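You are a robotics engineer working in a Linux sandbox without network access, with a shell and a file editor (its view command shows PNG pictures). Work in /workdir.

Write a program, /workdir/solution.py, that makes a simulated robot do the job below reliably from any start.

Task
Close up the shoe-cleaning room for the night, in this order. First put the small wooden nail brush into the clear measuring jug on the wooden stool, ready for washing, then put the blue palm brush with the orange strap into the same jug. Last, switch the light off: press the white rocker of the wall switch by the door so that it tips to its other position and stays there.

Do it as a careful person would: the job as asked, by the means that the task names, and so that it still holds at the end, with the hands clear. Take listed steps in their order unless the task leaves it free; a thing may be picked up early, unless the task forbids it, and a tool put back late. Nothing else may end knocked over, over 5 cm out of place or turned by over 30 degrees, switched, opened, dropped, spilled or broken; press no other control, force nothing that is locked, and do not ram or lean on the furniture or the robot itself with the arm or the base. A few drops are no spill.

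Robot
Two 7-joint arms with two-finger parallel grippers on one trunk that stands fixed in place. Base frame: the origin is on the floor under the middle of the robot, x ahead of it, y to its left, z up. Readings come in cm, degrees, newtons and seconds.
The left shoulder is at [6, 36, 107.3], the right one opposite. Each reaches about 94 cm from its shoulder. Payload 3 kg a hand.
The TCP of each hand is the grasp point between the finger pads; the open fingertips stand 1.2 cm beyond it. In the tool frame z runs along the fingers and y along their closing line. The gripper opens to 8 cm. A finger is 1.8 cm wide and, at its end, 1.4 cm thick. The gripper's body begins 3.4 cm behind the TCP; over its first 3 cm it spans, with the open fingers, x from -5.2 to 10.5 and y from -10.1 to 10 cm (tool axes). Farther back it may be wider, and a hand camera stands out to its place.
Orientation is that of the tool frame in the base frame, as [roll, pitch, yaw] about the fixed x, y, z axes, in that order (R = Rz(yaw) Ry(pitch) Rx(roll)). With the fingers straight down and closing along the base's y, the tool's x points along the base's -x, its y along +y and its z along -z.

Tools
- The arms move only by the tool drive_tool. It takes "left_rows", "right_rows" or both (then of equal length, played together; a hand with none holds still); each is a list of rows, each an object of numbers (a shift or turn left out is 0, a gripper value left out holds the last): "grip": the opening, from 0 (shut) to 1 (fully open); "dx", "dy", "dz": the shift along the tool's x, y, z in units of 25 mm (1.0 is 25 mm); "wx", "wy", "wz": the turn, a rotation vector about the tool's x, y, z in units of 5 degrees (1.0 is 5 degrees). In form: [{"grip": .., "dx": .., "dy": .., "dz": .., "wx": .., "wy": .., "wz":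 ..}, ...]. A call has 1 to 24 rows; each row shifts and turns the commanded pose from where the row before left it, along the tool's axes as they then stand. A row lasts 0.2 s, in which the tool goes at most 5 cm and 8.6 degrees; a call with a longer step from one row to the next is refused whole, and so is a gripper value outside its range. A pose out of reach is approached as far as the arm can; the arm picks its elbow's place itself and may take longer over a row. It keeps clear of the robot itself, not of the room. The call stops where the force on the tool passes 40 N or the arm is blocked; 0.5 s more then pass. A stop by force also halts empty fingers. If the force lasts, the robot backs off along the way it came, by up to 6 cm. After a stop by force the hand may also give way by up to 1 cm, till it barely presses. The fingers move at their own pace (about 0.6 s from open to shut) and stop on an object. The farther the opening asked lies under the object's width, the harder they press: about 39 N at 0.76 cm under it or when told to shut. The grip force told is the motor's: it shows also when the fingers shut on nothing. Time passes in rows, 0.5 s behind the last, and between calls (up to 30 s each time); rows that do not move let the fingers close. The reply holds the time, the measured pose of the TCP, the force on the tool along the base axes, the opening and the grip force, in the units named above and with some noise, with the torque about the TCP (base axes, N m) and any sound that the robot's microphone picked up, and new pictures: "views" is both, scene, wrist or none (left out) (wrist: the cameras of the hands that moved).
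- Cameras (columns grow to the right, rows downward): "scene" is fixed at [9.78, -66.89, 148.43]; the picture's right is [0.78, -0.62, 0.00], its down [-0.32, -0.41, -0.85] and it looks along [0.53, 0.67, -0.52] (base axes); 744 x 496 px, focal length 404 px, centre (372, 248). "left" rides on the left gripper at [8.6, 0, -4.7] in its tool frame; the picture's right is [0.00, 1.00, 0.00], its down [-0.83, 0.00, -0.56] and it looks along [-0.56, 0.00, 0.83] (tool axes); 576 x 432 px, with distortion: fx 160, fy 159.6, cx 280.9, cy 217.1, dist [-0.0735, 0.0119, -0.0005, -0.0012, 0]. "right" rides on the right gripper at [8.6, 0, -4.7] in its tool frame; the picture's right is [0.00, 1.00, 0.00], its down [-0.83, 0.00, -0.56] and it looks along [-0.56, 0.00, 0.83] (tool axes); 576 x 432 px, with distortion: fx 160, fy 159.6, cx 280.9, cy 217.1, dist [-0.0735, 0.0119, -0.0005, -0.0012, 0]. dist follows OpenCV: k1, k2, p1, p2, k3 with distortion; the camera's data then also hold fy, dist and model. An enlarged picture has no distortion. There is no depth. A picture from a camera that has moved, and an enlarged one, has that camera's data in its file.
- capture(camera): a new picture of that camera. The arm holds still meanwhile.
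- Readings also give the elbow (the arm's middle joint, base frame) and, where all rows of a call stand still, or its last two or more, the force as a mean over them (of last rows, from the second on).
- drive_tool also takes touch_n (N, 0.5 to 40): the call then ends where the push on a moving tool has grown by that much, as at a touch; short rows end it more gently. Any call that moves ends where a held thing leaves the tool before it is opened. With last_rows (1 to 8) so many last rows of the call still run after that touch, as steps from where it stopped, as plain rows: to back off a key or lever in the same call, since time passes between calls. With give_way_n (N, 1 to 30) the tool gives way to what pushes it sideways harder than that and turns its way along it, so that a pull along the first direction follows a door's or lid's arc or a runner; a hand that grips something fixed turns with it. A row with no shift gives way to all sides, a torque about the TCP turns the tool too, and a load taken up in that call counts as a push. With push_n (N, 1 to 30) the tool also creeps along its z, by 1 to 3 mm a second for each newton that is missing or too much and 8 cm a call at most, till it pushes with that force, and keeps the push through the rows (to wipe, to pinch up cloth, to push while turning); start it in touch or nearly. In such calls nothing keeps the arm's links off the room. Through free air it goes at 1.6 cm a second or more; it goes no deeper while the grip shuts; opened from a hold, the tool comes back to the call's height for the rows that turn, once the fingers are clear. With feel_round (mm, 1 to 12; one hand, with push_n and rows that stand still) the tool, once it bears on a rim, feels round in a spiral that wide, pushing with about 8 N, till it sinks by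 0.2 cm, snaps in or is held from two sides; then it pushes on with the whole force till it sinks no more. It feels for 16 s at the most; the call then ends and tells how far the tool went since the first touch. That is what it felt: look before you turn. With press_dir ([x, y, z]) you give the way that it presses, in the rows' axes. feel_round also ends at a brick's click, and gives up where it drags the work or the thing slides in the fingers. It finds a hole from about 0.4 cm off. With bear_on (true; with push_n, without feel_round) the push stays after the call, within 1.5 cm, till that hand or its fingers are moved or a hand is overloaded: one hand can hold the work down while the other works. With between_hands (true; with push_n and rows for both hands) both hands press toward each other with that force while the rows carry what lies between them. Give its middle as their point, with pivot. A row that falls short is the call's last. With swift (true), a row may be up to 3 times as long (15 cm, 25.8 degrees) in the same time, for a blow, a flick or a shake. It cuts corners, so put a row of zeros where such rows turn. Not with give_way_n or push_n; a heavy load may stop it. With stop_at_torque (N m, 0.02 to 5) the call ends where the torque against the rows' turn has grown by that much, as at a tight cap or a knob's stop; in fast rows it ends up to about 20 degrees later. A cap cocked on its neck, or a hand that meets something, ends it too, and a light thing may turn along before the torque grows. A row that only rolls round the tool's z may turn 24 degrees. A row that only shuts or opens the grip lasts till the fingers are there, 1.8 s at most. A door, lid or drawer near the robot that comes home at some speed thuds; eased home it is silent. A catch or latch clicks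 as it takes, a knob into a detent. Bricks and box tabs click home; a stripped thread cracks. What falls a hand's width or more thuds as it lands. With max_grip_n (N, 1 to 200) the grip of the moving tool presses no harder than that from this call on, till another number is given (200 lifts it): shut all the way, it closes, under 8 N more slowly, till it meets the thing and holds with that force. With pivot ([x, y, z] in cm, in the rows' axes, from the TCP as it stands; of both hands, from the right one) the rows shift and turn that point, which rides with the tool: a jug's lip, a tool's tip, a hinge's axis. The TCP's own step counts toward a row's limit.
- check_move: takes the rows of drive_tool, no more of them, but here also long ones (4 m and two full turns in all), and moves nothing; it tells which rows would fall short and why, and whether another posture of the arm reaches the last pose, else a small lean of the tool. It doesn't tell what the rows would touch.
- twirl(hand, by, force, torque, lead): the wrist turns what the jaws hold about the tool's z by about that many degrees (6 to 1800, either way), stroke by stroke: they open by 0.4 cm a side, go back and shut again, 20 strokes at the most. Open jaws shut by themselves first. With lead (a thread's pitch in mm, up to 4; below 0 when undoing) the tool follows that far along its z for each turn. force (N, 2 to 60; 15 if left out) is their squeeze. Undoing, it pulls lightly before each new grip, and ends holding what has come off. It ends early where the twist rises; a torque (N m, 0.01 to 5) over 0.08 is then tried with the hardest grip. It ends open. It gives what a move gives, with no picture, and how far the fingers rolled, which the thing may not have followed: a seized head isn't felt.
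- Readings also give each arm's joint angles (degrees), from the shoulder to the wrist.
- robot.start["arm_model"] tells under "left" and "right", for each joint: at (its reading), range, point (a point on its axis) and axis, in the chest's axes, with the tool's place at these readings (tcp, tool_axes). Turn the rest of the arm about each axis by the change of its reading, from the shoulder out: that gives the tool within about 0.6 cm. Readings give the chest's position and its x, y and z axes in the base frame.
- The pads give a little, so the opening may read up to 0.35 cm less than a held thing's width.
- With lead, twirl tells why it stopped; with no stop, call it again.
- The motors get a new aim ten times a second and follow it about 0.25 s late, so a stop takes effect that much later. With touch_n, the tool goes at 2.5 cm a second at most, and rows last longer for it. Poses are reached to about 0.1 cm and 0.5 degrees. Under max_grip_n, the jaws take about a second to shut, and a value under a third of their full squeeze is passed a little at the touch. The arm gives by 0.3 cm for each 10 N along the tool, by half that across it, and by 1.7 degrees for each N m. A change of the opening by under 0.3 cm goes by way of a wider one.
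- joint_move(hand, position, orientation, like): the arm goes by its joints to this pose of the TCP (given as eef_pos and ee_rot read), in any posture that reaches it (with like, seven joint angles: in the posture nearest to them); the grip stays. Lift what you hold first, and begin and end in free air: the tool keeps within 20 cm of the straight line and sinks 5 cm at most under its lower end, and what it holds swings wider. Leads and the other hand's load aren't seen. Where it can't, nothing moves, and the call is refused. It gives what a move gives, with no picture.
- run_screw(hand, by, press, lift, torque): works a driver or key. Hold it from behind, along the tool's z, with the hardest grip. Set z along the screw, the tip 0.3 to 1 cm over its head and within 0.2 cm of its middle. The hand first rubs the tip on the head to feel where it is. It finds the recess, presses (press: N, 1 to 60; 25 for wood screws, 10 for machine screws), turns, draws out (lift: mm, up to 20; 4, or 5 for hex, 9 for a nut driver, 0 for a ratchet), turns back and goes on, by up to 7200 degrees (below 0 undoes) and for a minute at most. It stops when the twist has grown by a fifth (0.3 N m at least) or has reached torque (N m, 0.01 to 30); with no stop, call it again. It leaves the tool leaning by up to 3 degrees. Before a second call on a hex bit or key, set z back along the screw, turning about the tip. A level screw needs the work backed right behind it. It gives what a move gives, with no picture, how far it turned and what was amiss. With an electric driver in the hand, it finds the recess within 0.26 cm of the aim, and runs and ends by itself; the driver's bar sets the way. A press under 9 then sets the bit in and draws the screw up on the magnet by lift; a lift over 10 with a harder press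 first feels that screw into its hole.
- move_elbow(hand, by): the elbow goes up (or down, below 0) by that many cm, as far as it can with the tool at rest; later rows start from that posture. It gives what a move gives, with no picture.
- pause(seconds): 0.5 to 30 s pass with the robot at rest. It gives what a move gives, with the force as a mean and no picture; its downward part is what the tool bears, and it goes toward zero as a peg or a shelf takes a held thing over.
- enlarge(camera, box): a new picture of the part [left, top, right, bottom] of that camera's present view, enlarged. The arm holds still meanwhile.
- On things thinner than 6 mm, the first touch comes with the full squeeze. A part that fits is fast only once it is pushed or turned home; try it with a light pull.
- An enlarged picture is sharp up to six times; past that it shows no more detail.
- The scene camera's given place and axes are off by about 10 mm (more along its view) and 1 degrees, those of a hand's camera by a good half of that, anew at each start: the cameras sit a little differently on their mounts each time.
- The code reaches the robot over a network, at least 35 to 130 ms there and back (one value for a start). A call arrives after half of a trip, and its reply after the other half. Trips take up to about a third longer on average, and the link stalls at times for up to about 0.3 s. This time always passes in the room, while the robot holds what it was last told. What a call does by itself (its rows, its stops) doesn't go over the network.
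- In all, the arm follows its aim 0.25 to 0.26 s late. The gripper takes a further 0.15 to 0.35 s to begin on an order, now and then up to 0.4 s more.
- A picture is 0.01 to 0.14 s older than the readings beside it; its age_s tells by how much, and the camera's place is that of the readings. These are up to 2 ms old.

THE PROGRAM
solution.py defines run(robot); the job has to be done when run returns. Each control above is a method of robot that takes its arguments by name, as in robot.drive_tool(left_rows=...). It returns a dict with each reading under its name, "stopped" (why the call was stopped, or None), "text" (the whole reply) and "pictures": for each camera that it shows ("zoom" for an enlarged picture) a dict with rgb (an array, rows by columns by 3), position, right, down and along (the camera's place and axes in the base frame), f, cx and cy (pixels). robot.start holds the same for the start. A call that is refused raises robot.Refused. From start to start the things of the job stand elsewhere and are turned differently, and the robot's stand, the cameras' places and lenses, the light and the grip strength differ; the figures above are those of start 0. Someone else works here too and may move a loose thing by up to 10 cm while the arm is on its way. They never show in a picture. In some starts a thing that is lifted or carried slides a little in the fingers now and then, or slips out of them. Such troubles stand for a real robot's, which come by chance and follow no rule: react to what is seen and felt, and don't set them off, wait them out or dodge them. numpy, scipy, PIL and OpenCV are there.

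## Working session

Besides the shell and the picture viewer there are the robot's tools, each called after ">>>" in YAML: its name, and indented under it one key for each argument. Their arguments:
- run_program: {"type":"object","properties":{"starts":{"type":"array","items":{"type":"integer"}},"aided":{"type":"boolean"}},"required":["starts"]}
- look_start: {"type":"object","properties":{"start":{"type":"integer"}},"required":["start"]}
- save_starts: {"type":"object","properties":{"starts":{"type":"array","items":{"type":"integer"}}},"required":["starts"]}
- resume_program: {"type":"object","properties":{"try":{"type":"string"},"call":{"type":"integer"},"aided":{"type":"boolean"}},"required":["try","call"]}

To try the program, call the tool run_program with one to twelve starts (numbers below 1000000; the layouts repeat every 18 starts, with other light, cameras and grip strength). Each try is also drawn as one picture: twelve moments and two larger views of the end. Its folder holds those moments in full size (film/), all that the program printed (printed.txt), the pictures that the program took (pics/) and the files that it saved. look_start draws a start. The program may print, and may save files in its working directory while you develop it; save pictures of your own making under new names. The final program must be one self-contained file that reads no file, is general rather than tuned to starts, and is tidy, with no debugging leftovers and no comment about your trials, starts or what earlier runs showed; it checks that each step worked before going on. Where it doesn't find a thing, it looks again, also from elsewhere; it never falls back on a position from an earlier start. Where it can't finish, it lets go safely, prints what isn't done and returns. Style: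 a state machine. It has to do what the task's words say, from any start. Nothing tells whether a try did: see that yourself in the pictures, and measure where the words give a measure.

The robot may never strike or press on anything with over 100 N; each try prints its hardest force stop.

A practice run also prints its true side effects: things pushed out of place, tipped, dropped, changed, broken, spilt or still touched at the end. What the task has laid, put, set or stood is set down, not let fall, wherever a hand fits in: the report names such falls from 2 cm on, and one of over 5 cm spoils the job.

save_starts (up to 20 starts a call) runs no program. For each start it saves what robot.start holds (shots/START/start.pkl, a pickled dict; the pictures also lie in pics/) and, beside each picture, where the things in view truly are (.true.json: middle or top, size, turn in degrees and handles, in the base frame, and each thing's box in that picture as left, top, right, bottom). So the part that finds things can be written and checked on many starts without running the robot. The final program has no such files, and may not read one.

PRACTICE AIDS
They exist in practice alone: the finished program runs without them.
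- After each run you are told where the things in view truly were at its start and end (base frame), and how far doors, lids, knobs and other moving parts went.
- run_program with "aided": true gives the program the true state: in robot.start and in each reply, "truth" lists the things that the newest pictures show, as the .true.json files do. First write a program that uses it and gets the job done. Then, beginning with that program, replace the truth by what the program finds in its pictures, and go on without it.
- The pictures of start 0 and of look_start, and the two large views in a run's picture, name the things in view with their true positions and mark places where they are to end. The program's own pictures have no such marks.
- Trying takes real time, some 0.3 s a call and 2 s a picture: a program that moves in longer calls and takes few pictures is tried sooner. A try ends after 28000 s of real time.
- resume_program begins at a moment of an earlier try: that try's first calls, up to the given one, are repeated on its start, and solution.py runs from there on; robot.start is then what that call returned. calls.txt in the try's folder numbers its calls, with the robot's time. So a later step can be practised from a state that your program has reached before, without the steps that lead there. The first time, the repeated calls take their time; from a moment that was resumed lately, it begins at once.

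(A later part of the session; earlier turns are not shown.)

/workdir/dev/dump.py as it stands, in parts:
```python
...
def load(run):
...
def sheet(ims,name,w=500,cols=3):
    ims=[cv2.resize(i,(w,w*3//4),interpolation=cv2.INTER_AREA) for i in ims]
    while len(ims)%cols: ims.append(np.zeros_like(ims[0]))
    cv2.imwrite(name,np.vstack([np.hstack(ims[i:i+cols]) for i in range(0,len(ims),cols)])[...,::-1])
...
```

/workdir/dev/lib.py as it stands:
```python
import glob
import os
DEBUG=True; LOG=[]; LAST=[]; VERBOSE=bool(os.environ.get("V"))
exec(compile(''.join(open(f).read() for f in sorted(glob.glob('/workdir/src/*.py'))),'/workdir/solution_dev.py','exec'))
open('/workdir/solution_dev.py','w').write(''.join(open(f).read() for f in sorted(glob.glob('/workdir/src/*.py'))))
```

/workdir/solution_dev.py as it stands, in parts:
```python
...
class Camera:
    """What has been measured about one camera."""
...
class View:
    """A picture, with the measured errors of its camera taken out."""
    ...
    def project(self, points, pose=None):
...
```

```bash
cd /workdir; cat dev/harness.py; cat dev/dump.py; cat dev/t_show.py; cat lg.sh; cat dev/x_drop.py; ls runs; ls runs/013_start15
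```

```text
# ================================================================ development harness
DEBUG = True; VERBOSE = False
LOG = []; LAST = []; HOOK = None
import pickle as _pk, time as _time, traceback as _tb
np.set_printoptions(precision=2, suppress=True, linewidth=200)
_plain_run = run
def run(robot):
    out = open('log.txt', 'w'); shots = []; now = {'truth': {}, 't': 0, 'state': '', 'calls': 0}
    def note(*a): print(f"[{now['t']:.0f}s c{now['calls']}]", *a, file=out, flush=True)
    def wrap(name):
        f = getattr(robot, name)
        def g(**k):
            r = f(**k); now['calls'] += 1
            for t in r.get('truth', []) or []: now['truth'][t['name']] = t
            now['t'] = r.get('t', now['t'])
            if r.get('stopped') or r.get('heard'): note('   !', name, r.get('stopped'), r.get('heard'), {h: (r.get(h+'_eef_pos'), r.get(h+'_width')) for h in HANDS if h+'_rows' in k})
            if name == 'drive_tool' and job.held is not None and NAMES[job.brush] in now['truth']:
                h = job.arm.name; t = now['truth'][NAMES[job.brush]]
                R = Rotation.from_euler('xyz', r[h+'_ee_rot'], degrees=True).as_matrix()
                note('       inhand', (np.array(t['centre']) - r[h+'_eef_pos']) @ R, 'tilt', t.get('tilt'), 'yaw', t.get('yaw'), 'rot', r[h+'_ee_rot'], 'w', r[h+'_width'], 'g', r[h+'_grip_force'])
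            if name == 'enlarge':
                p = dict(r['pictures']['zoom']); p['rgb'] = cv2.imencode('.png', p['rgb'])[1]
                shots.append(dict(cam=k['camera'], state=now['state'], call=now['calls'], pic=p, truth=r.get('truth'), jug=job.room.jug, brush=job.brush and job.brush.name, held=job.held,
                                  tool={a.name: a.pose() for a in job.arms}))
            return r
        return g
    class P:
        start = robot.start; Refused = robot.Refused
    for n in ('drive_tool', 'enlarge', 'capture', 'check_move', 'pause'): setattr(P, n, staticmethod(wrap(n)))
    job = Job(P)
    NAMES = {NAIL_BRUSH: 'nail brush', PALM_BRUSH: 'blue palm brush'}
    def report():
        T = now['truth']; room = job.room
        for l in LOG: note('    ', *l)
        LOG.clear()
        if room.jug is not None and 'measuring jug' in T:
            j = T['measuring jug']; a = np.radians(j['yaw'])
            note('     jug', room.jug[:2, 3], 'err', room.jug[:2, 3] - (j['centre'][:2] - 1.5 * np.array([np.cos(a), np.sin(a)])), round((np.degrees(heading(room.jug) - a) + 180) % 360 - 180, 1), 'tilt', j.get('tilt'))
        for b, p in room.lying.items():
            if NAMES[b] in T:
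                t = T[NAMES[b]]; note('    ', b.name, p[:3, 3], 'up', round(p[2, 2], 2), 'err', p[:2, 3] - t['centre'][:2], round((np.degrees(heading(p)) - t['yaw'] + 90) % 180 - 90, 1), 'true z', t['centre'][2], t.get('tilt'))
        if job.held is not None:
            p = job.arm.pose() @ job.held; t = T.get(NAMES[job.brush], {})
            note('     held', job.held[:3, 3], 'pitch', round(np.degrees(np.arcsin(job.held[2, 0]))), 'at', p[:3, 3], 'true', t.get('centre'), t.get('tilt'))
    def trace(name):
        f = getattr(job, name)
        def g():
            now['state'] = name; t0 = _time.process_time()
            try:
                return f()
            except Exception as e:
                note('  TROUBLE', repr(e))
                if not isinstance(e, Trouble): note(_tb.format_exc())
                raise
            finally:
                a = job.arm
                note(name, f'cpu {_time.process_time() - t0:.1f}', a.name, a.reading('eef_pos'), a.reading('ee_rot'), 'w', a.reading('width'), 'q', np.round(a.reading('joint angles')).astype(int), 'aimerr', np.round(a.pose()[:3, 3] - a.aim[:3, 3], 2))
                if name == 'approach' and job.grasp: note('     grasp cost', round(job.grasp.cost, 1), job.grasp.pose[:3, 3], 'tilt', round(np.degrees(np.arccos(min(1, -job.grasp.pose[2, 2])))))
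                if name in ('carry', 'take_aim') and job.release: note('     release cost', round(job.release.cost, 1), job.release.pose[:3, 3])
                if name == 'locate_switch': note('     switch', job.room.switch, job.room.proud_half, now['truth'].get('light switch rocker', {}).get('pivot'))
                if name == 'survey' and job.room.stool: note('     stool', job.room.stool.low, job.room.stool.high, job.room.stool.height)
                report()
        g.__name__ = name
        setattr(job, name, g)
    for n in STATES:
        if hasattr(job, n): trace(n)
    if HOOK: HOOK(job, now, note, robot)
    try:
        job.run()
    finally:
        s = job.room.stool
        _pk.dump(dict(shots=shots, cams={n: (v.camera.mount_error, v.camera.tint) for n, v in job.eyes.wide.items()}, stool=s and (s.low, s.high, s.height), switch=job.room.switch), open('dump.pkl', 'wb'))
STATES = 'survey locate_switch take_stock approach close_in pick_up carry take_aim put_in check_jug press_switch recover give_up push_clear put_back'.split()
import pickle,glob,cv2,numpy as np,lib
def load(run):
    f=(glob.glob(f'/workdir/runs/{run}/dump.pkl') or glob.glob(f'/workdir/runs/{run}*/dump.pkl'))[0]
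    d=pickle.load(open(f,'rb'))
    C={}
    for k,(e,t) in d['cams'].items():
        C[k]=lib.Camera(); C[k].mount_error=e; C[k].tint=t
    d['C']=C
    if d['stool']: d['S']=lib.Stool(*d['stool'])
    for x in d['shots']:
        p=dict(x['pic']); p['rgb']=cv2.imdecode(p['rgb'],1)
        x['view']=lib.View(C[x['cam']],p)
        x['T']={t['name']:t for t in x['truth'] or []}
    return d
def calls(d,a,b): return [x for x in d['shots'] if a<=x['call']<=b]
def sheet(ims,name,w=500,cols=3):
    ims=[cv2.resize(i,(w,w*3//4),interpolation=cv2.INTER_AREA) for i in ims]
    while len(ims)%cols: ims.append(np.zeros_like(ims[0]))
    cv2.imwrite(name,np.vstack([np.hstack(ims[i:i+cols]) for i in range(0,len(ims),cols)])[...,::-1])
def dots(im,view,pts,col=(255,0,0),r=2):
    for p in view.project(pts):
        if np.all(np.abs(p)<5000): cv2.circle(im,(int(round(p[0])),int(round(p[1]))),r,col,-1)
def outline(im,mask,col=(0,255,0)):
    cs,_=cv2.findContours(mask.astype(np.uint8),cv2.RETR_LIST,cv2.CHAIN_APPROX_NONE); cv2.drawContours(im,cs,-1,col,1)
# t_show.py run brush call... : masks and the true outline
import dump,lib,sys,numpy as np,cv2
from lib import *
d=dump.load(sys.argv[1]); ims=[]; brush=BRUSHES[int(sys.argv[2])]
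for c in sys.argv[3:]:
    a,b=map(int,c.split('-')) if '-' in c else (int(c),int(c))
    for x in dump.calls(d,a,b):
        v=x['view']; im=(255*(v.rgb/255.)**0.65).astype(np.uint8); dump.outline(im,brush.mask(v))
        cv2.putText(im,f"{x['call']} {x['cam']} {x['state']}",(5,20),0,0.7,(255,255,0),2)
        ims.append(im)
dump.sheet(ims,'/tmp/a.png',480 if len(ims)>6 else 560,4 if len(ims)>9 else 3)
#!/bin/bash
# lg.sh run [pattern]
sed 's/np.float[0-9]*//g' /workdir/runs/$1/log.txt | grep -E "${2:-.}" | cut -c1-${W:-210}


def HOOK(job, now, note, robot):
    carry = job.carry; done = set()
    rng = np.random.default_rng(int(abs(robot.start['left_eef_pos'][0]) * 100) + SEED)
    def dropper():
        if job.brush in done: return carry
        done.add(job.brush); room, arm = job.room, job.arm
        for _ in range(300):
            r, roll, pitch, low = SPEC(rng)
            b = rng.uniform(0, 6.28); u = np.array([np.cos(b), np.sin(b), 0])
            if abs((b - heading(room.jug) + np.pi) % (2 * np.pi) - np.pi) < 1.2 and r < 14: continue
            P = make_pose(room.jug[:3, 3] + r * u + 17.5 * UP, turn('z', b + np.pi / 2 + np.pi * rng.integers(2) + rng.normal(0, .1)) @ turn('x', roll) @ turn('y', pitch))
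            T = P @ np.linalg.inv(job.held)
            if room.stool.inset(P[:3, 3]) < 10 or arm.strain(T) > 3 or room.fixed_clearance(T, OPEN_HAND) < 4: continue
            if any(np.linalg.norm((p - P)[:2, 3]) < 10 for p in room.lying.values()): continue
            if arm.can_follow(room.route(arm, arm.aim, T, job.bulk(arm)) + [T]): break
        else:
            return carry
        note('EXP drop', job.brush.name, P[:3, 3], r, roll, pitch)
        job.travel(arm, T)
        if low: arm.try_move([T], 0.4, touch_n=2)
        job.let_go(); arm.drive([{}] * 4)
        return job.take_stock
    job.carry = lambda: dropper()
    job.carry.__name__ = 'carry'
    job.carry = dropper
    def carry2():
        return carry() if job.brush in done else dropper()
    job.carry = carry2
002_start0
003_start0
004_start16
005_start16
006_start1
007_start18
007_start19
007_start20
007_start21
007_start22
007_start23
008_start24
008_start25
008_start26
008_start27
008_start28
008_start29
008_start30
008_start31
008_start32
008_start33
008_start34
008_start35
009_start18
009_start19
009_start20
009_start21
009_start22
009_start23
009_start24
009_start25
009_start26
010_start4
011_start0
011_start11
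011_start12
011_start14
011_start17
011_start7
012_start1
012_start2
013_start15
013_start2
013_start5
013_start6
calls.txt
dump.pkl
film
film.png
log.txt
pics
printed.txt
solution.py
```

```bash
cd /workdir; W=260 ./lg.sh 013_start15 '.' | tail -90
```

```text
[121s c108]        inhand [ 0.14 -0.05  0.2 ] tilt 0 yaw 50.0 rot [-180.0, 0.1, -130.3] w 4.81 g 22.9
[121s c108] carry cpu 0.1 right [51.55, 18.04, 69.1] [-180.0, 0.1, -130.3] w 4.81 q [ 34  64  19  79 -27  41  14] aimerr [-0.02  0.12 -0.13]
[121s c108]      release cost -1.2 [51.57 17.92 63.71]
[121s c108]      check right every row is in reach
[121s c108]      jug [51.57 17.92] err [ 0.01 -0.06] 0.1 tilt 0
[121s c108]      held [ 0.    0.   -0.09] pitch 1 at [51.55 18.04 69.19] true [51.5, 17.9, 68.9] 0
[121s c114] take_aim cpu 0.8 right [51.55, 18.04, 69.1] [-180.0, 0.1, -130.3] w 4.81 q [ 34  64  19  79 -27  41  14] aimerr [-0.02  0.12 -0.13]
[121s c114]      release cost -1.1 [51.54 18.03 63.71]
[121s c114]      jug [[0.36, 0.36, 0.28], [0.01, 0.0, 0.0]]
[121s c114]      held palm brush 0.83 [0.11 0.01]
[121s c114]      jug [51.52 17.97] err [-0.04 -0.01] 0.1 tilt 0
[121s c114]      held [ 0.09 -0.04 -0.14] pitch 1 at [51.52 17.95 69.24] true [51.5, 17.9, 68.9] 0
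[124s c115]        inhand [ 0.15 -0.07  0.18] tilt 0 yaw 50.0 rot [-180.0, 0.0, -130.3] w 4.81 g 21.6
[127s c116]        inhand [0.11 0.07 0.17] tilt 0 yaw 50.0 rot [-180.0, 0.0, -130.3] w 4.81 g 22.2
[131s c120]    ! drive_tool None thud {'right': ([51.43, 18.14, 63.6], 5.51)}
[131s c120]        inhand [-0.03  0.06  8.4 ] tilt 0 yaw 50.0 rot [-180.0, 0.0, -130.3] w 5.51 g 0.1
[132s c121] put_in cpu 1.2 right [51.48, 18.01, 67.68] [-180.0, 0.0, -130.3] w 5.51 q [ 35  66  18  78 -26  40  14] aimerr [-0.06 -0.02 -0.03]
[132s c121]      jug [[0.26, 0.3, 0.29], [0.02, 0.0, 0.0], [0.03, 0.0, 0.0], [0.04, 0.0, 0.0]]
[132s c121]      jug [51.47 18.02] err [-0.09  0.04] 0.1 tilt 0
[134s c126] check_jug cpu 0.4 right [51.32, 18.13, 73.63] [-180.0, 0.1, -130.3] w 7.98 q [ 34  58  20  83 -25  43  14] aimerr [-0.22  0.1  -0.08]
[134s c126]      find palm brush 0.0 1.59 1.0 [51.5 18.3 55.6] 1.0
[134s c126]      find palm brush 14.5 0.46 1.0 [51.4 18.2 56.8] 0.96
[134s c126]      injug palm brush [285, 118, 279] 178
[134s c126]      jug [51.47 18.02] err [-0.09  0.04] 0.1 tilt 0
[140s c136] take_stock cpu 1.2 right [42.06, -29.74, 111.75] [179.8, 0.0, -179.9] w 7.98 q [ -2 -35  10 145   6  70   4] aimerr [ 0.06  0.26 -0.25]
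[140s c136]      jug [[0.48, 0.3, 0.25], [0.48, 0.3, 0.25]]
[140s c136]      find nail brush 0.0 0.34 0.75 [ 67.6 -29.   52.5] 1.0
[140s c136]      find palm brush 0.0 1.15 0.78 [51.4 18.4 56. ] 0.9
[140s c136]      find palm brush 14.5 0.34 0.47 [48.6 21.  66.2] 1.0
[140s c136]      find palm brush 14.5 0.25 0.61 [49.8 11.3 67. ] 0.01
[140s c136]      jug [51.57 17.97] err [ 0.01 -0.01] 0.8 tilt 0
[140s c136]      nail brush [ 67.56 -28.99  52.47] up 1.0 err [ 16.16 -46.89] -82.1 true z 52.1 0
[148s c140] approach cpu 0.5 right [67.29, -28.38, 68.52] [-179.1, -1.3, -121.4] w 6.71 q [ -3  52   9 104 -20  26 -37] aimerr [-0.27  0.61 -0.14]
[148s c140]      grasp cost 0.8 [ 67.56 -28.99  52.37] tilt 0
[148s c140]      check right every row is in reach
[148s c140]      check right every row is in reach
[148s c140]      jug [51.57 17.97] err [ 0.01 -0.01] 0.8 tilt 0
[148s c140]      nail brush [ 67.56 -28.99  52.47] up 1.0 err [ 16.16 -46.89] -82.1 true z 52.1 0
[152s c147]    ! drive_tool stopped in row 2 (right hand): the force on the tool changed by as much as was asked; the commanded pose now lies on the row's line, as far along as the tool got None {'right': ([68.06, -28.52, 68.54], 6.71)}
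[152s c147]   TROUBLE Trouble("the fingers did not get round the nail brush: stopped in row 2 (right hand): the force on the tool changed by as much as was asked; the commanded pose now lies on the row's line, as far along as the tool got")
[152s c147] close_in cpu 1.1 right [68.06, -28.52, 68.54] [-179.3, -0.9, -118.8] w 6.71 q [ -4  52  10 103 -21  27 -40] aimerr [0. 0. 0.]
[152s c147]      jug [[0.48, 0.45, 0.32], [0.47, 0.44, 0.34]]
[152s c147]      refind nail brush 0.72 [0.81 0.13]
[152s c147]      jug [51.62 18.02] err [0.06 0.04] 0.1 tilt 0
[152s c147]      nail brush [ 67.17 -29.71  52.49] up 1.0 err [ 15.77 -47.61] -89.3 true z 52.1 0
[153s c148] recover cpu 0.0 right [68.03, -28.41, 68.58] [-179.6, -0.6, -119.1] w 6.71 q [ -4  52  11 102 -20  27 -40] aimerr [-0.03  0.11  0.04]
[153s c148]      jug [51.62 18.02] err [0.06 0.04] 0.1 tilt 0
[153s c148]      nail brush [ 67.17 -29.71  52.49] up 1.0 err [ 15.77 -47.61] -89.3 true z 52.1 0
[157s c158] take_stock cpu 1.4 right [42.01, -30.62, 112.07] [178.6, -0.3, 179.5] w 6.71 q [ -7 -36  12 144   9  71   1] aimerr [ 0.01 -0.62  0.07]
[157s c158]      jug [[0.5, 0.3, 0.22], [0.5, 0.3, 0.22]]
[157s c158]      find nail brush 0.0 0.32 0.06 [ 45.8 -31.6  52.5] 1.0
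[157s c158]      find nail brush 0.0 0.27 0.78 [ 66.7 -30.3  52.5] 1.0
[157s c158]      find palm brush 0.0 1.13 0.78 [51.4 18.4 56. ] 0.89
[157s c158]      find palm brush 14.5 0.34 0.47 [48.6 21.  66.2] 1.0
[157s c158]      find palm brush 14.5 0.25 0.33 [47.1 10.5 66.2] 1.0
[157s c158]      jug [51.62 17.92] err [ 0.06 -0.06] 0.8 tilt 0
[157s c158]      nail brush [ 66.72 -30.28  52.48] up 1.0 err [ 15.32 -48.18] -86.9 true z 52.1 0
[166s c161]    ! drive_tool stopped in row 20 (right hand): the force on the tool passed its limit at 40 N (the readings are from after the stop); the commanded pose is now the measured one None {'right': ([64.94, -29.11, 68.87], 6.71)}
[166s c161]   TROUBLE Trouble('the right hand did not get there: stopped in row 20 (right hand): the force on the tool passed its limit at 40 N (the readings are from after the stop); the commanded pose is now the measured one')
[166s c161] approach cpu 0.6 right [64.94, -29.11, 68.87] [179.0, 15.4, -127.3] w 6.71 q [-21  52  22 115 -24   8 -38] aimerr [0. 0. 0.]
[166s c161]      grasp cost 1.0 [ 66.72 -30.28  52.38] tilt 15
[166s c161]      check right every row is in reach
[166s c161]      check right every row is in reach
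[166s c161]      jug [51.62 17.92] err [ 0.06 -0.06] 0.8 tilt 0
[166s c161]      nail brush [ 66.72 -30.28  52.48] up 1.0 err [ 15.32 -48.18] -86.9 true z 52.1 0
[166s c162] recover cpu 0.0 right [64.94, -29.09, 68.77] [178.9, 15.4, -127.4] w 6.71 q [-21  52  22 115 -24   8 -38] aimerr [ 0.    0.02 -0.1 ]
[166s c162]      jug [51.62 17.92] err [ 0.06 -0.06] 0.8 tilt 0
[166s c162]      nail brush [ 66.72 -30.28  52.48] up 1.0 err [ 15.32 -48.18] -86.9 true z 52.1 0
[177s c176] take_stock cpu 2.8 left [45.22, 2.14, 88.17] [-179.8, 0.0, 129.7] w 8.0 q [ 27  13  14 134  -5  34  -6] aimerr [-0.28 -0.11  0.21]
[177s c176]      jug [[0.5, 0.31, 0.23], [0.46, 0.3, 0.23]]
[177s c176]      find nail brush 0.0 0.36 0.61 [ 66.9 -31.9  52.5] 1.0
[177s c176]      find nail brush 0.0 0.25 0.33 [ 66.2 -21.   52.5] 1.0
[177s c176]      find nail brush 0.0 0.22 0.5 [53.8 11.8 51.9] 0.0
[177s c176]      find nail brush 14.5 0.36 0.39 [ 67.4 -20.4  67. ] 1.0
[177s c176]      find nail brush 14.5 0.25 0.33 [ 64.9 -12.3  67. ] 1.0
[177s c176]      find nail brush 14.5 0.23 0.33 [ 43.1 -34.5  67. ] 1.0
[177s c176]      injug nail brush [74, 13, 0] 3
[177s c176]      find nail brush 0.0 0.44 0.61 [ 67.6 -32.8  52.5] 1.0
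[177s c176]      find nail brush 0.0 0.36 0.53 [51.4 17.9 52.5] 1.0
[177s c176]      find nail brush 0.0 0.3 0.42 [ 47.8 -34.3  52.5] 1.0
[177s c176]      find nail brush 14.5 0.48 0.44 [ 67.1 -21.9  67. ] 1.0
[177s c176]      find nail brush 14.5 0.33 0.28 [ 46.8 -32.8  67. ] 1.0
[177s c176]      find nail brush 14.5 0.23 0.36 [ 65.3 -14.   67. ] 1.0
[177s c176]      injug nail brush [72, 84, 0] 22
[177s c176]      find palm brush 0.0 1.1 0.92 [51.6 18.3 55.7] 0.99
[177s c176]      find palm brush 14.5 0.4 1.0 [51.3 18.  56.9] 0.96
[177s c176]      jug [51.62 17.87] err [ 0.06 -0.11] 0.8 tilt 0
[198s c189]    ! drive_tool None click {'right': ([81.97, -15.1, 120.58], 0.01)}
[204s c192] press_switch cpu 0.1 right [42.01, -30.11, 112.05] [179.6, 0.0, -179.7] w 0.01 q [-11 -36  17 144  11  71  -1] aimerr [ 0.01 -0.11  0.05]
[204s c192]      jug [51.62 17.87] err [ 0.06 -0.11] 0.8 tilt 0
```

```bash
cd /workdir/dev; cat lib.py | head -30; python t_show.py 013_start15 0 130-136 141-147
```

```text
import glob
import os
DEBUG=True; LOG=[]; LAST=[]; VERBOSE=bool(os.environ.get("V"))
exec(compile(''.join(open(f).read() for f in sorted(glob.glob('/workdir/src/*.py'))),'/workdir/solution_dev.py','exec'))
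open('/workdir/solution_dev.py','w').write(''.join(open(f).read() for f in sorted(glob.glob('/workdir/src/*.py'))))
```

View /tmp/a.png

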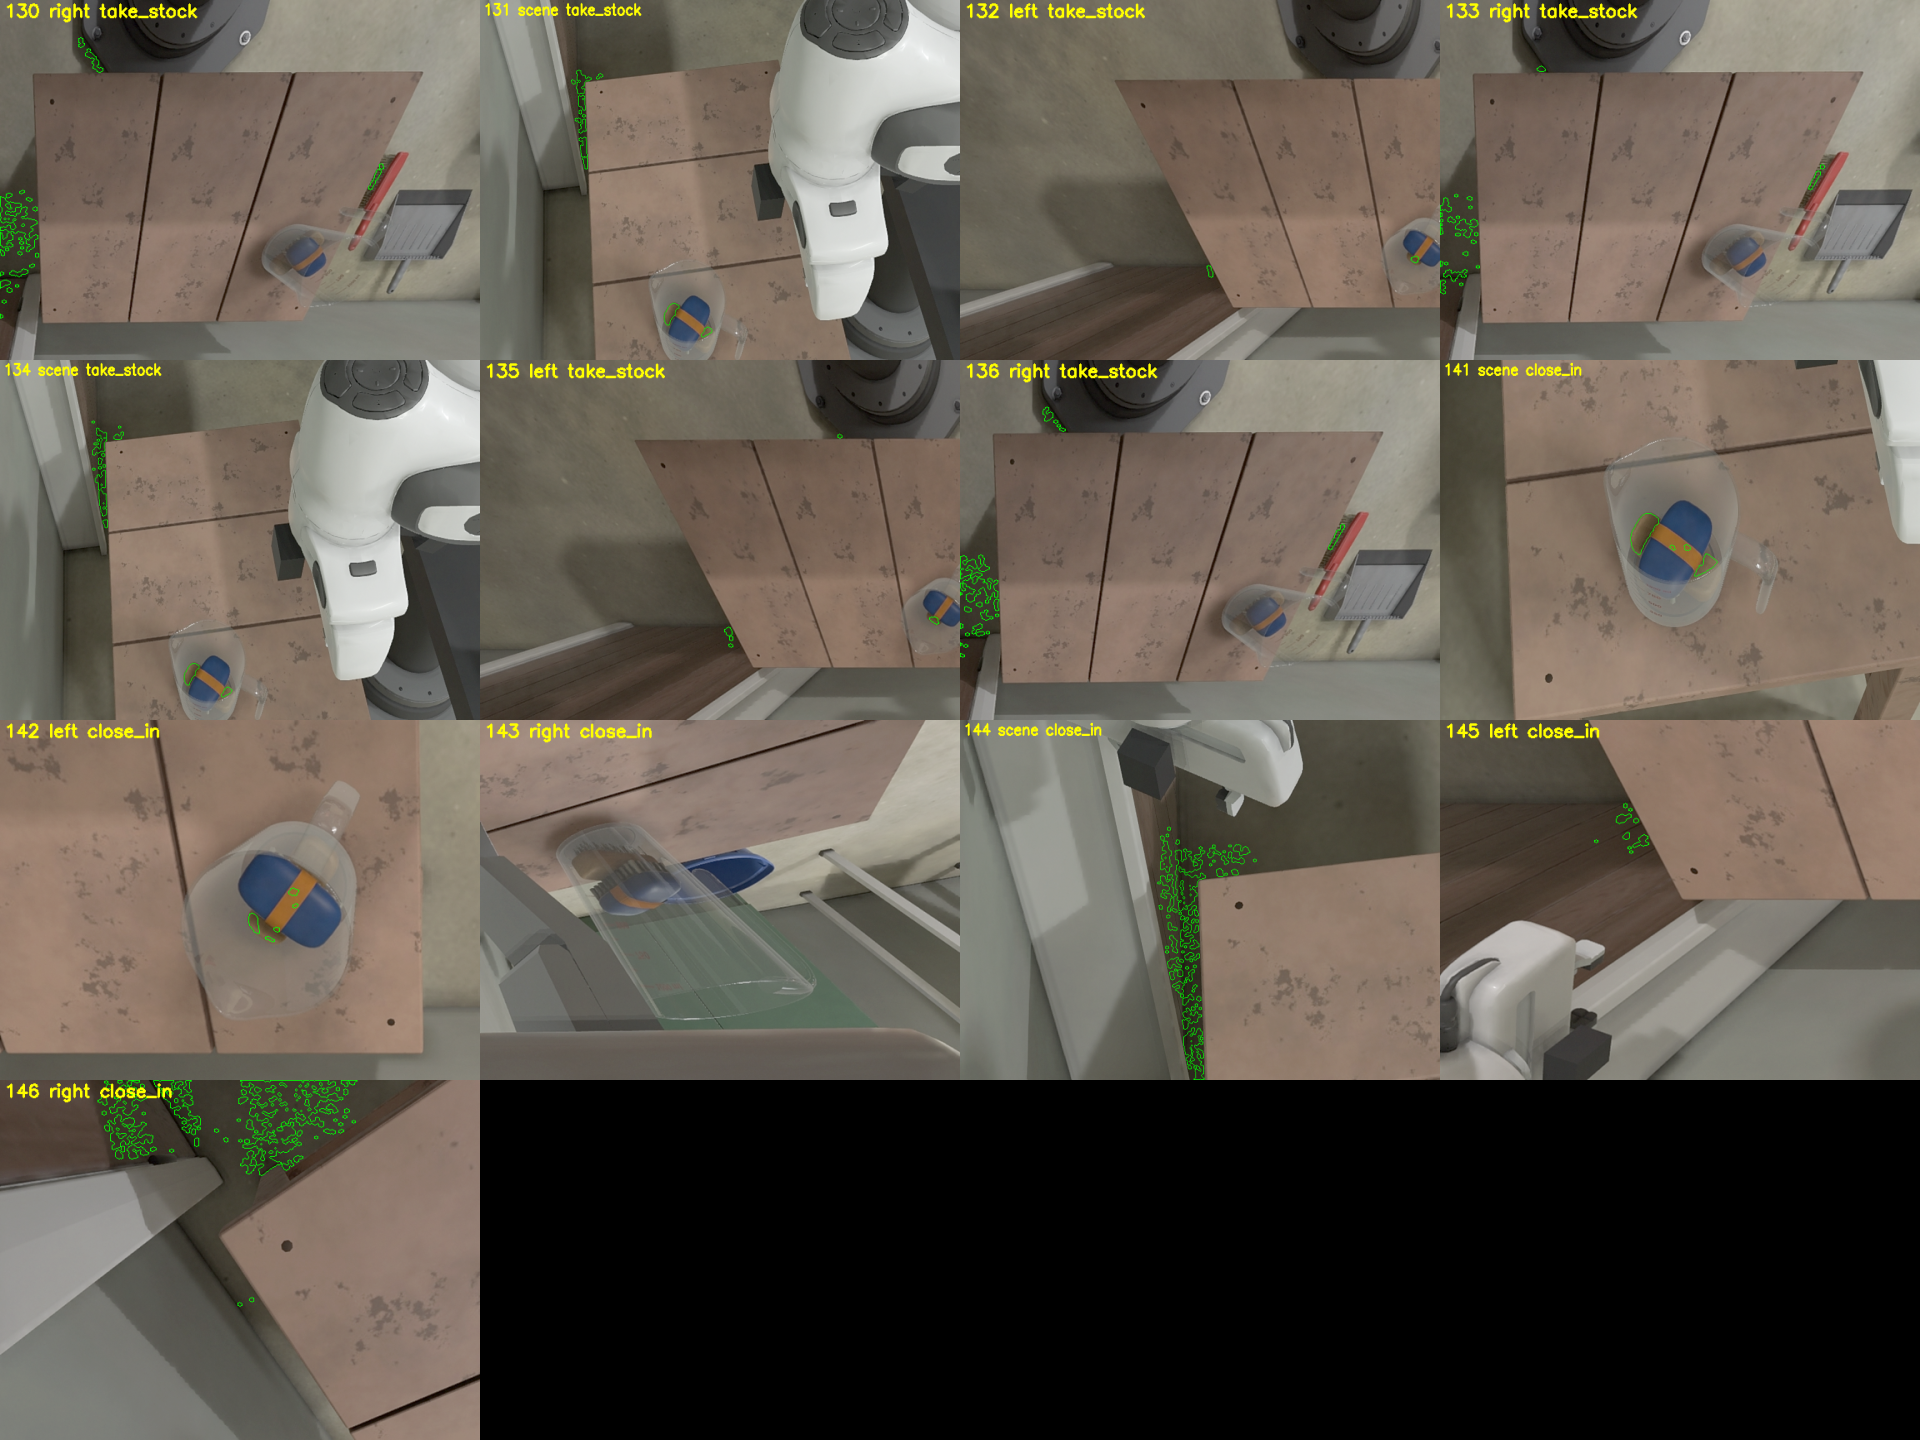

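```bash
cd /workdir/runs/013_start15; sed -n '138,163p' calls.txt | cut -c1-300; ls film; cat printed.txt | cut -c1-200; grep -E "switch |stool " log.txt | cut -c1-200; ls /workdir/shots | head -50; python - <<'E'
import json,glob
for f in sorted(glob.glob('/workdir/shots/15/pics/*scene*.true.json')+glob.glob('/workdir/shots/15/*scene*.true.json')):
    for t in json.load(open(f)) if isinstance(json.load(open(f)),list) else json.load(open(f)).values(): print(t)
E
```

```text
138 143.1 s check_move
139 147.1 s drive_tool
140 148.5 s drive_tool
141 148.7 s enlarge
142 148.8 s enlarge
143 149.0 s enlarge
144 149.6 s enlarge
145 149.8 s enlarge
146 149.9 s enlarge
147 151.8 s drive_tool
148 152.6 s drive_tool
149 157.1 s drive_tool
150 157.2 s enlarge
151 157.4 s enlarge
152 157.5 s enlarge
153 158.1 s enlarge
154 158.3 s enlarge
155 158.5 s enlarge
156 158.9 s enlarge
157 159.1 s enlarge
158 159.2 s enlarge
159 160.5 s check_move
160 160.7 s check_move
161 165.5 s drive_tool
162 166.4 s drive_tool
163 171.2 s drive_tool
00_0s.png
01_18s.png
02_30s.png
03_56s.png
04_69s.png
05_89s.png
06_108s.png
07_128s.png
08_142s.png
09_166s.png
10_187s.png
11_204s.png
close_in: the fingers did not get round the nail brush: stopped in row 2 (right hand): the force on the tool changed by as much as was asked; the commanded pose now lies on the row's line, as far alon
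approach: the right hand did not get there: stopped in row 20 (right hand): the force on the tool passed its limit at 40 N (the readings are from after the stop); the commanded pose is now the measure
Done: both brushes are in the jug and the light is off.
[25s c17]      stool [ 23.75 -33.25] [67.25 17.75] 49.9646645569777
[35s c25] locate_switch cpu 0.7 right [68.79, -27.72, 124.91] [179.8, 45.1, -180.0] w 7.99 q [-20  -9  26 119  -4  24  11] aimerr [-0.21  0.03 -0.09]
[35s c25]      switch [ 83.9  -15.06 119.19] 1 [83.7, -15.0, 119.3]
[204s c192] press_switch cpu 0.1 right [42.01, -30.11, 112.05] [179.6, 0.0, -179.7] w 0.01 q [-11 -36  17 144  11  71  -1] aimerr [ 0.01 -0.11  0.05]
0
1
10
11
12
13
14
15
16
17
2
3
4
5
6
7
8
9
0.0
[{'name': 'nail brush', 'centre': [47.2, -16.7, 51.7], 'size': [9.5, 3.6, 3.4], 'yaw': -60.0, 'tilt': 0, 'foot_top_z': [50.0, 53.4], 'box': [363, 308, 387, 334]}, {'name': 'measuring jug', 'centre': [50.3, 18.8, 57.2], 'size': [17.3, 12.0, 14.5], 'yaw': 147.0, 'tilt': 0, 'foot_top_z': [50.0, 64.5], 'handles': [[43.5, 23.1, 58.0]], 'box': [349, 394, 414, 457]}, {'name': 'blue palm brush', 'centre': [31.2, 15.8, 51.4], 'size': [8.2, 5.0, 2.9], 'yaw': 71.0, 'tilt': 0, 'foot_top_z': [50.0, 52.9], 'box': [438, 402, 458, 434]}, {'name': 'light switch rocker', 'centre': [83.6, -15.0, 119.3], 'handles': [[83.6, -15.0, 117.3]], 'moves': 'turns', 'axis': [0.0, -1.0, 0.0], 'pivot': [83.7, -15.0, 119.3], 'now': 7.0, 'shut_open': [-7.0, 7.0], 'box': [185, 148, 197, 185]}]
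```

View /workdir/runs/013_start15/film.png

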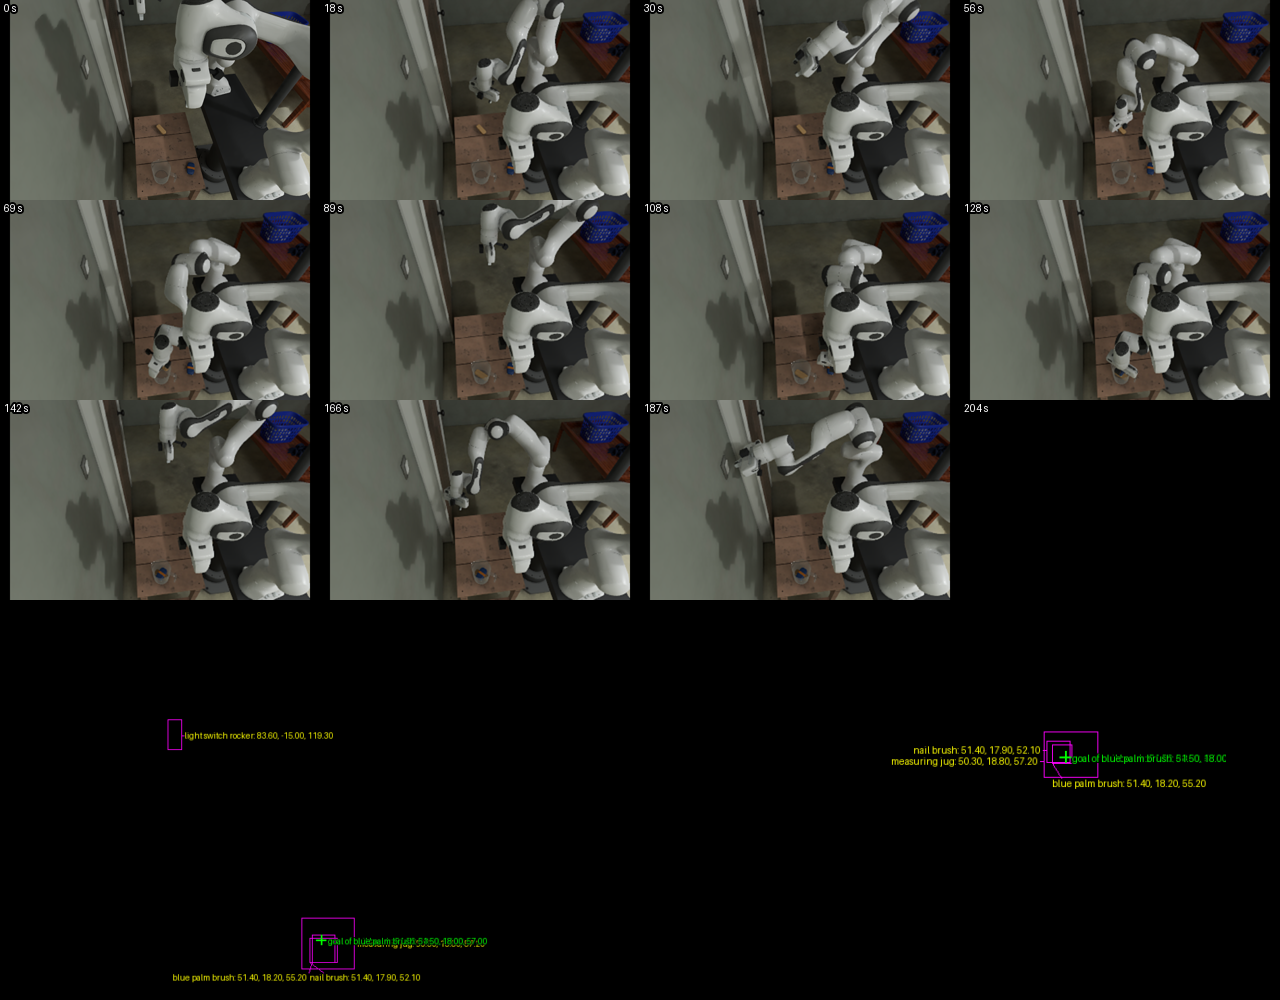

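```bash
cd /workdir; grep -h -E "  stool " runs/*/log.txt | sed 's/.*stool//' | awk '{gsub(/[\[\]]/," "); printf "%s %s  %.1f x %.1f\n",$1,$2,$3-$1,$4-$2}' | paste - - - ; python - <<'E'
from PIL import Image
im=Image.open('/workdir/runs/013_start15/film/09_166s.png'); print(im.size)
import numpy as np
a=np.array(im.convert('RGB')); a=(255*(a/255.)**0.6).astype('uint8')
Image.fromarray(a).resize((im.size[0]*2,im.size[1]*2),Image.LANCZOS).save('/tmp/b.png')
E
```

```text
26.75 -33.75  43.5 x 62.0	34.75 -34.75  43.5 x 62.0	20.25 -27.25  43.0 x 60.0
20.25 -36.75  42.5 x 59.5	28.75 -29.25  42.5 x 60.5	29.25 -37.75  43.0 x 61.0
37.75 -28.25  43.0 x 60.5	32.75 -31.75  44.0 x 61.5	32.75 -33.75  43.0 x 61.5
23.75 -33.25  43.5 x 51.0	32.75 -33.75  43.0 x 61.5	22.25 -37.25  43.5 x 61.0
23.25 -31.75  44.0 x 61.0		
(640, 400)
```

View /tmp/b.png

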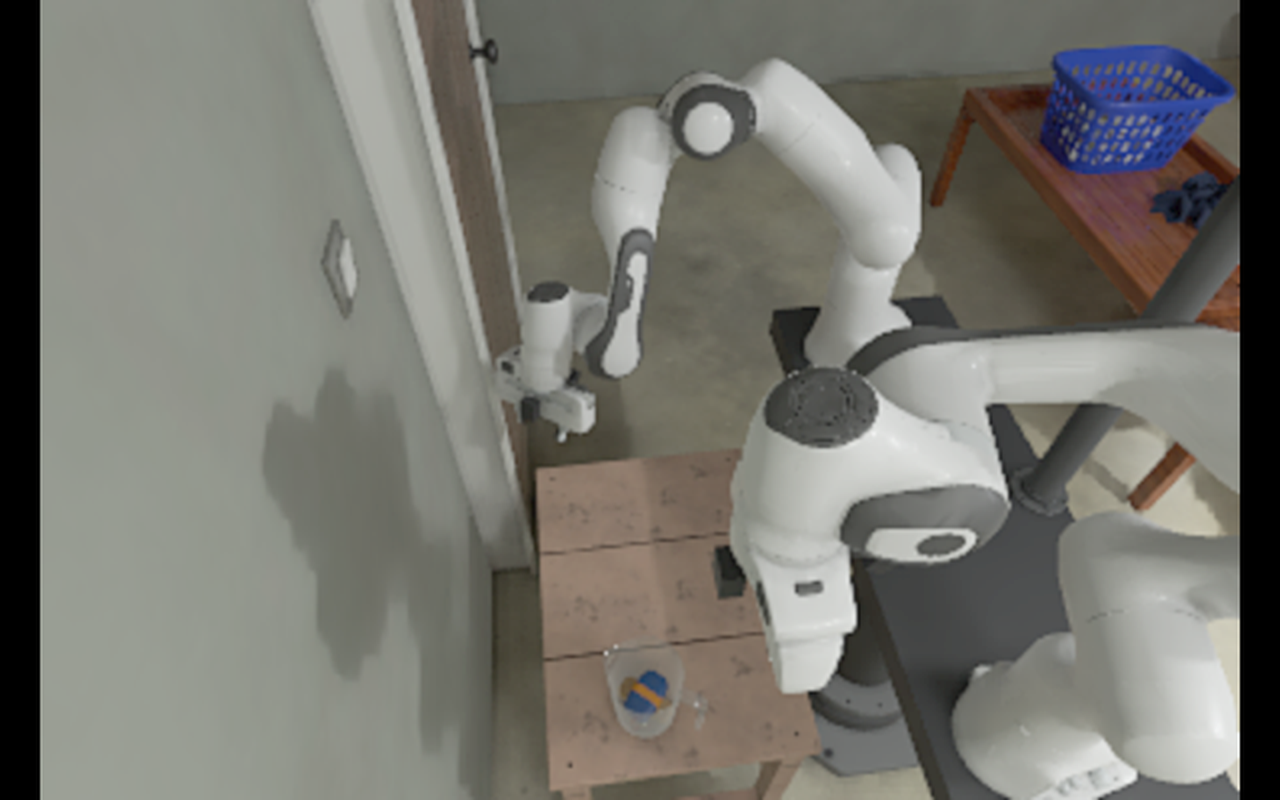

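```bash
cd /workdir/dev; cat > t_frame.py <<'E'
import lib,pickle,json,glob,sys,numpy as np,cv2,dump
from lib import *
ims=[]
D,A,W=map(float,sys.argv[1:4])
for s in map(int,sys.argv[4:]):
    st=pickle.load(open(f'/workdir/shots/{s}/start.pkl','rb'))
    T={t['name']:t for f in glob.glob(f'/workdir/shots/{s}/pics/*.true.json') for t in (lambda j: j if isinstance(j,list) else [v for v in j.values() if isinstance(v,list)][0])(json.load(open(f)))}
    sw=np.array(T['light switch rocker']['pivot']); print(s,sw,st['pictures']['scene']['position'])
    for cam in ('scene','right'):
        v=View(Camera(),st['pictures'][cam]); k=2
        im=(255*(v.rgb/255.)**0.55).astype(np.uint8); im=cv2.resize(im,None,fx=k,fy=k,interpolation=cv2.INTER_CUBIC)
        for (x,y,col) in ((1.3,-A,(255,0,0)),(1.3-D,-A,(0,255,0)),(1.3-D,-A-W,(0,0,255))):
            pts=np.array([(sw[0]+x,sw[1]+y,z) for z in range(0,200,5)])
            for p in v.project(pts):
                if np.all(np.abs(p)<3000): cv2.circle(im,(int((p[0]+.5)*k),int((p[1]+.5)*k)),2,col,-1)
        ims.append(im)
dump.sheet(ims,'/tmp/a.png',900,2)
E
python t_frame.py 10 15 8 15 0
```

```text
15 [ 83.7 -15.  119.3] [ 57.26  59.69 175.65]
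0 [ 83.7 -15.  119.3] [  9.78 -66.89 148.43]
```

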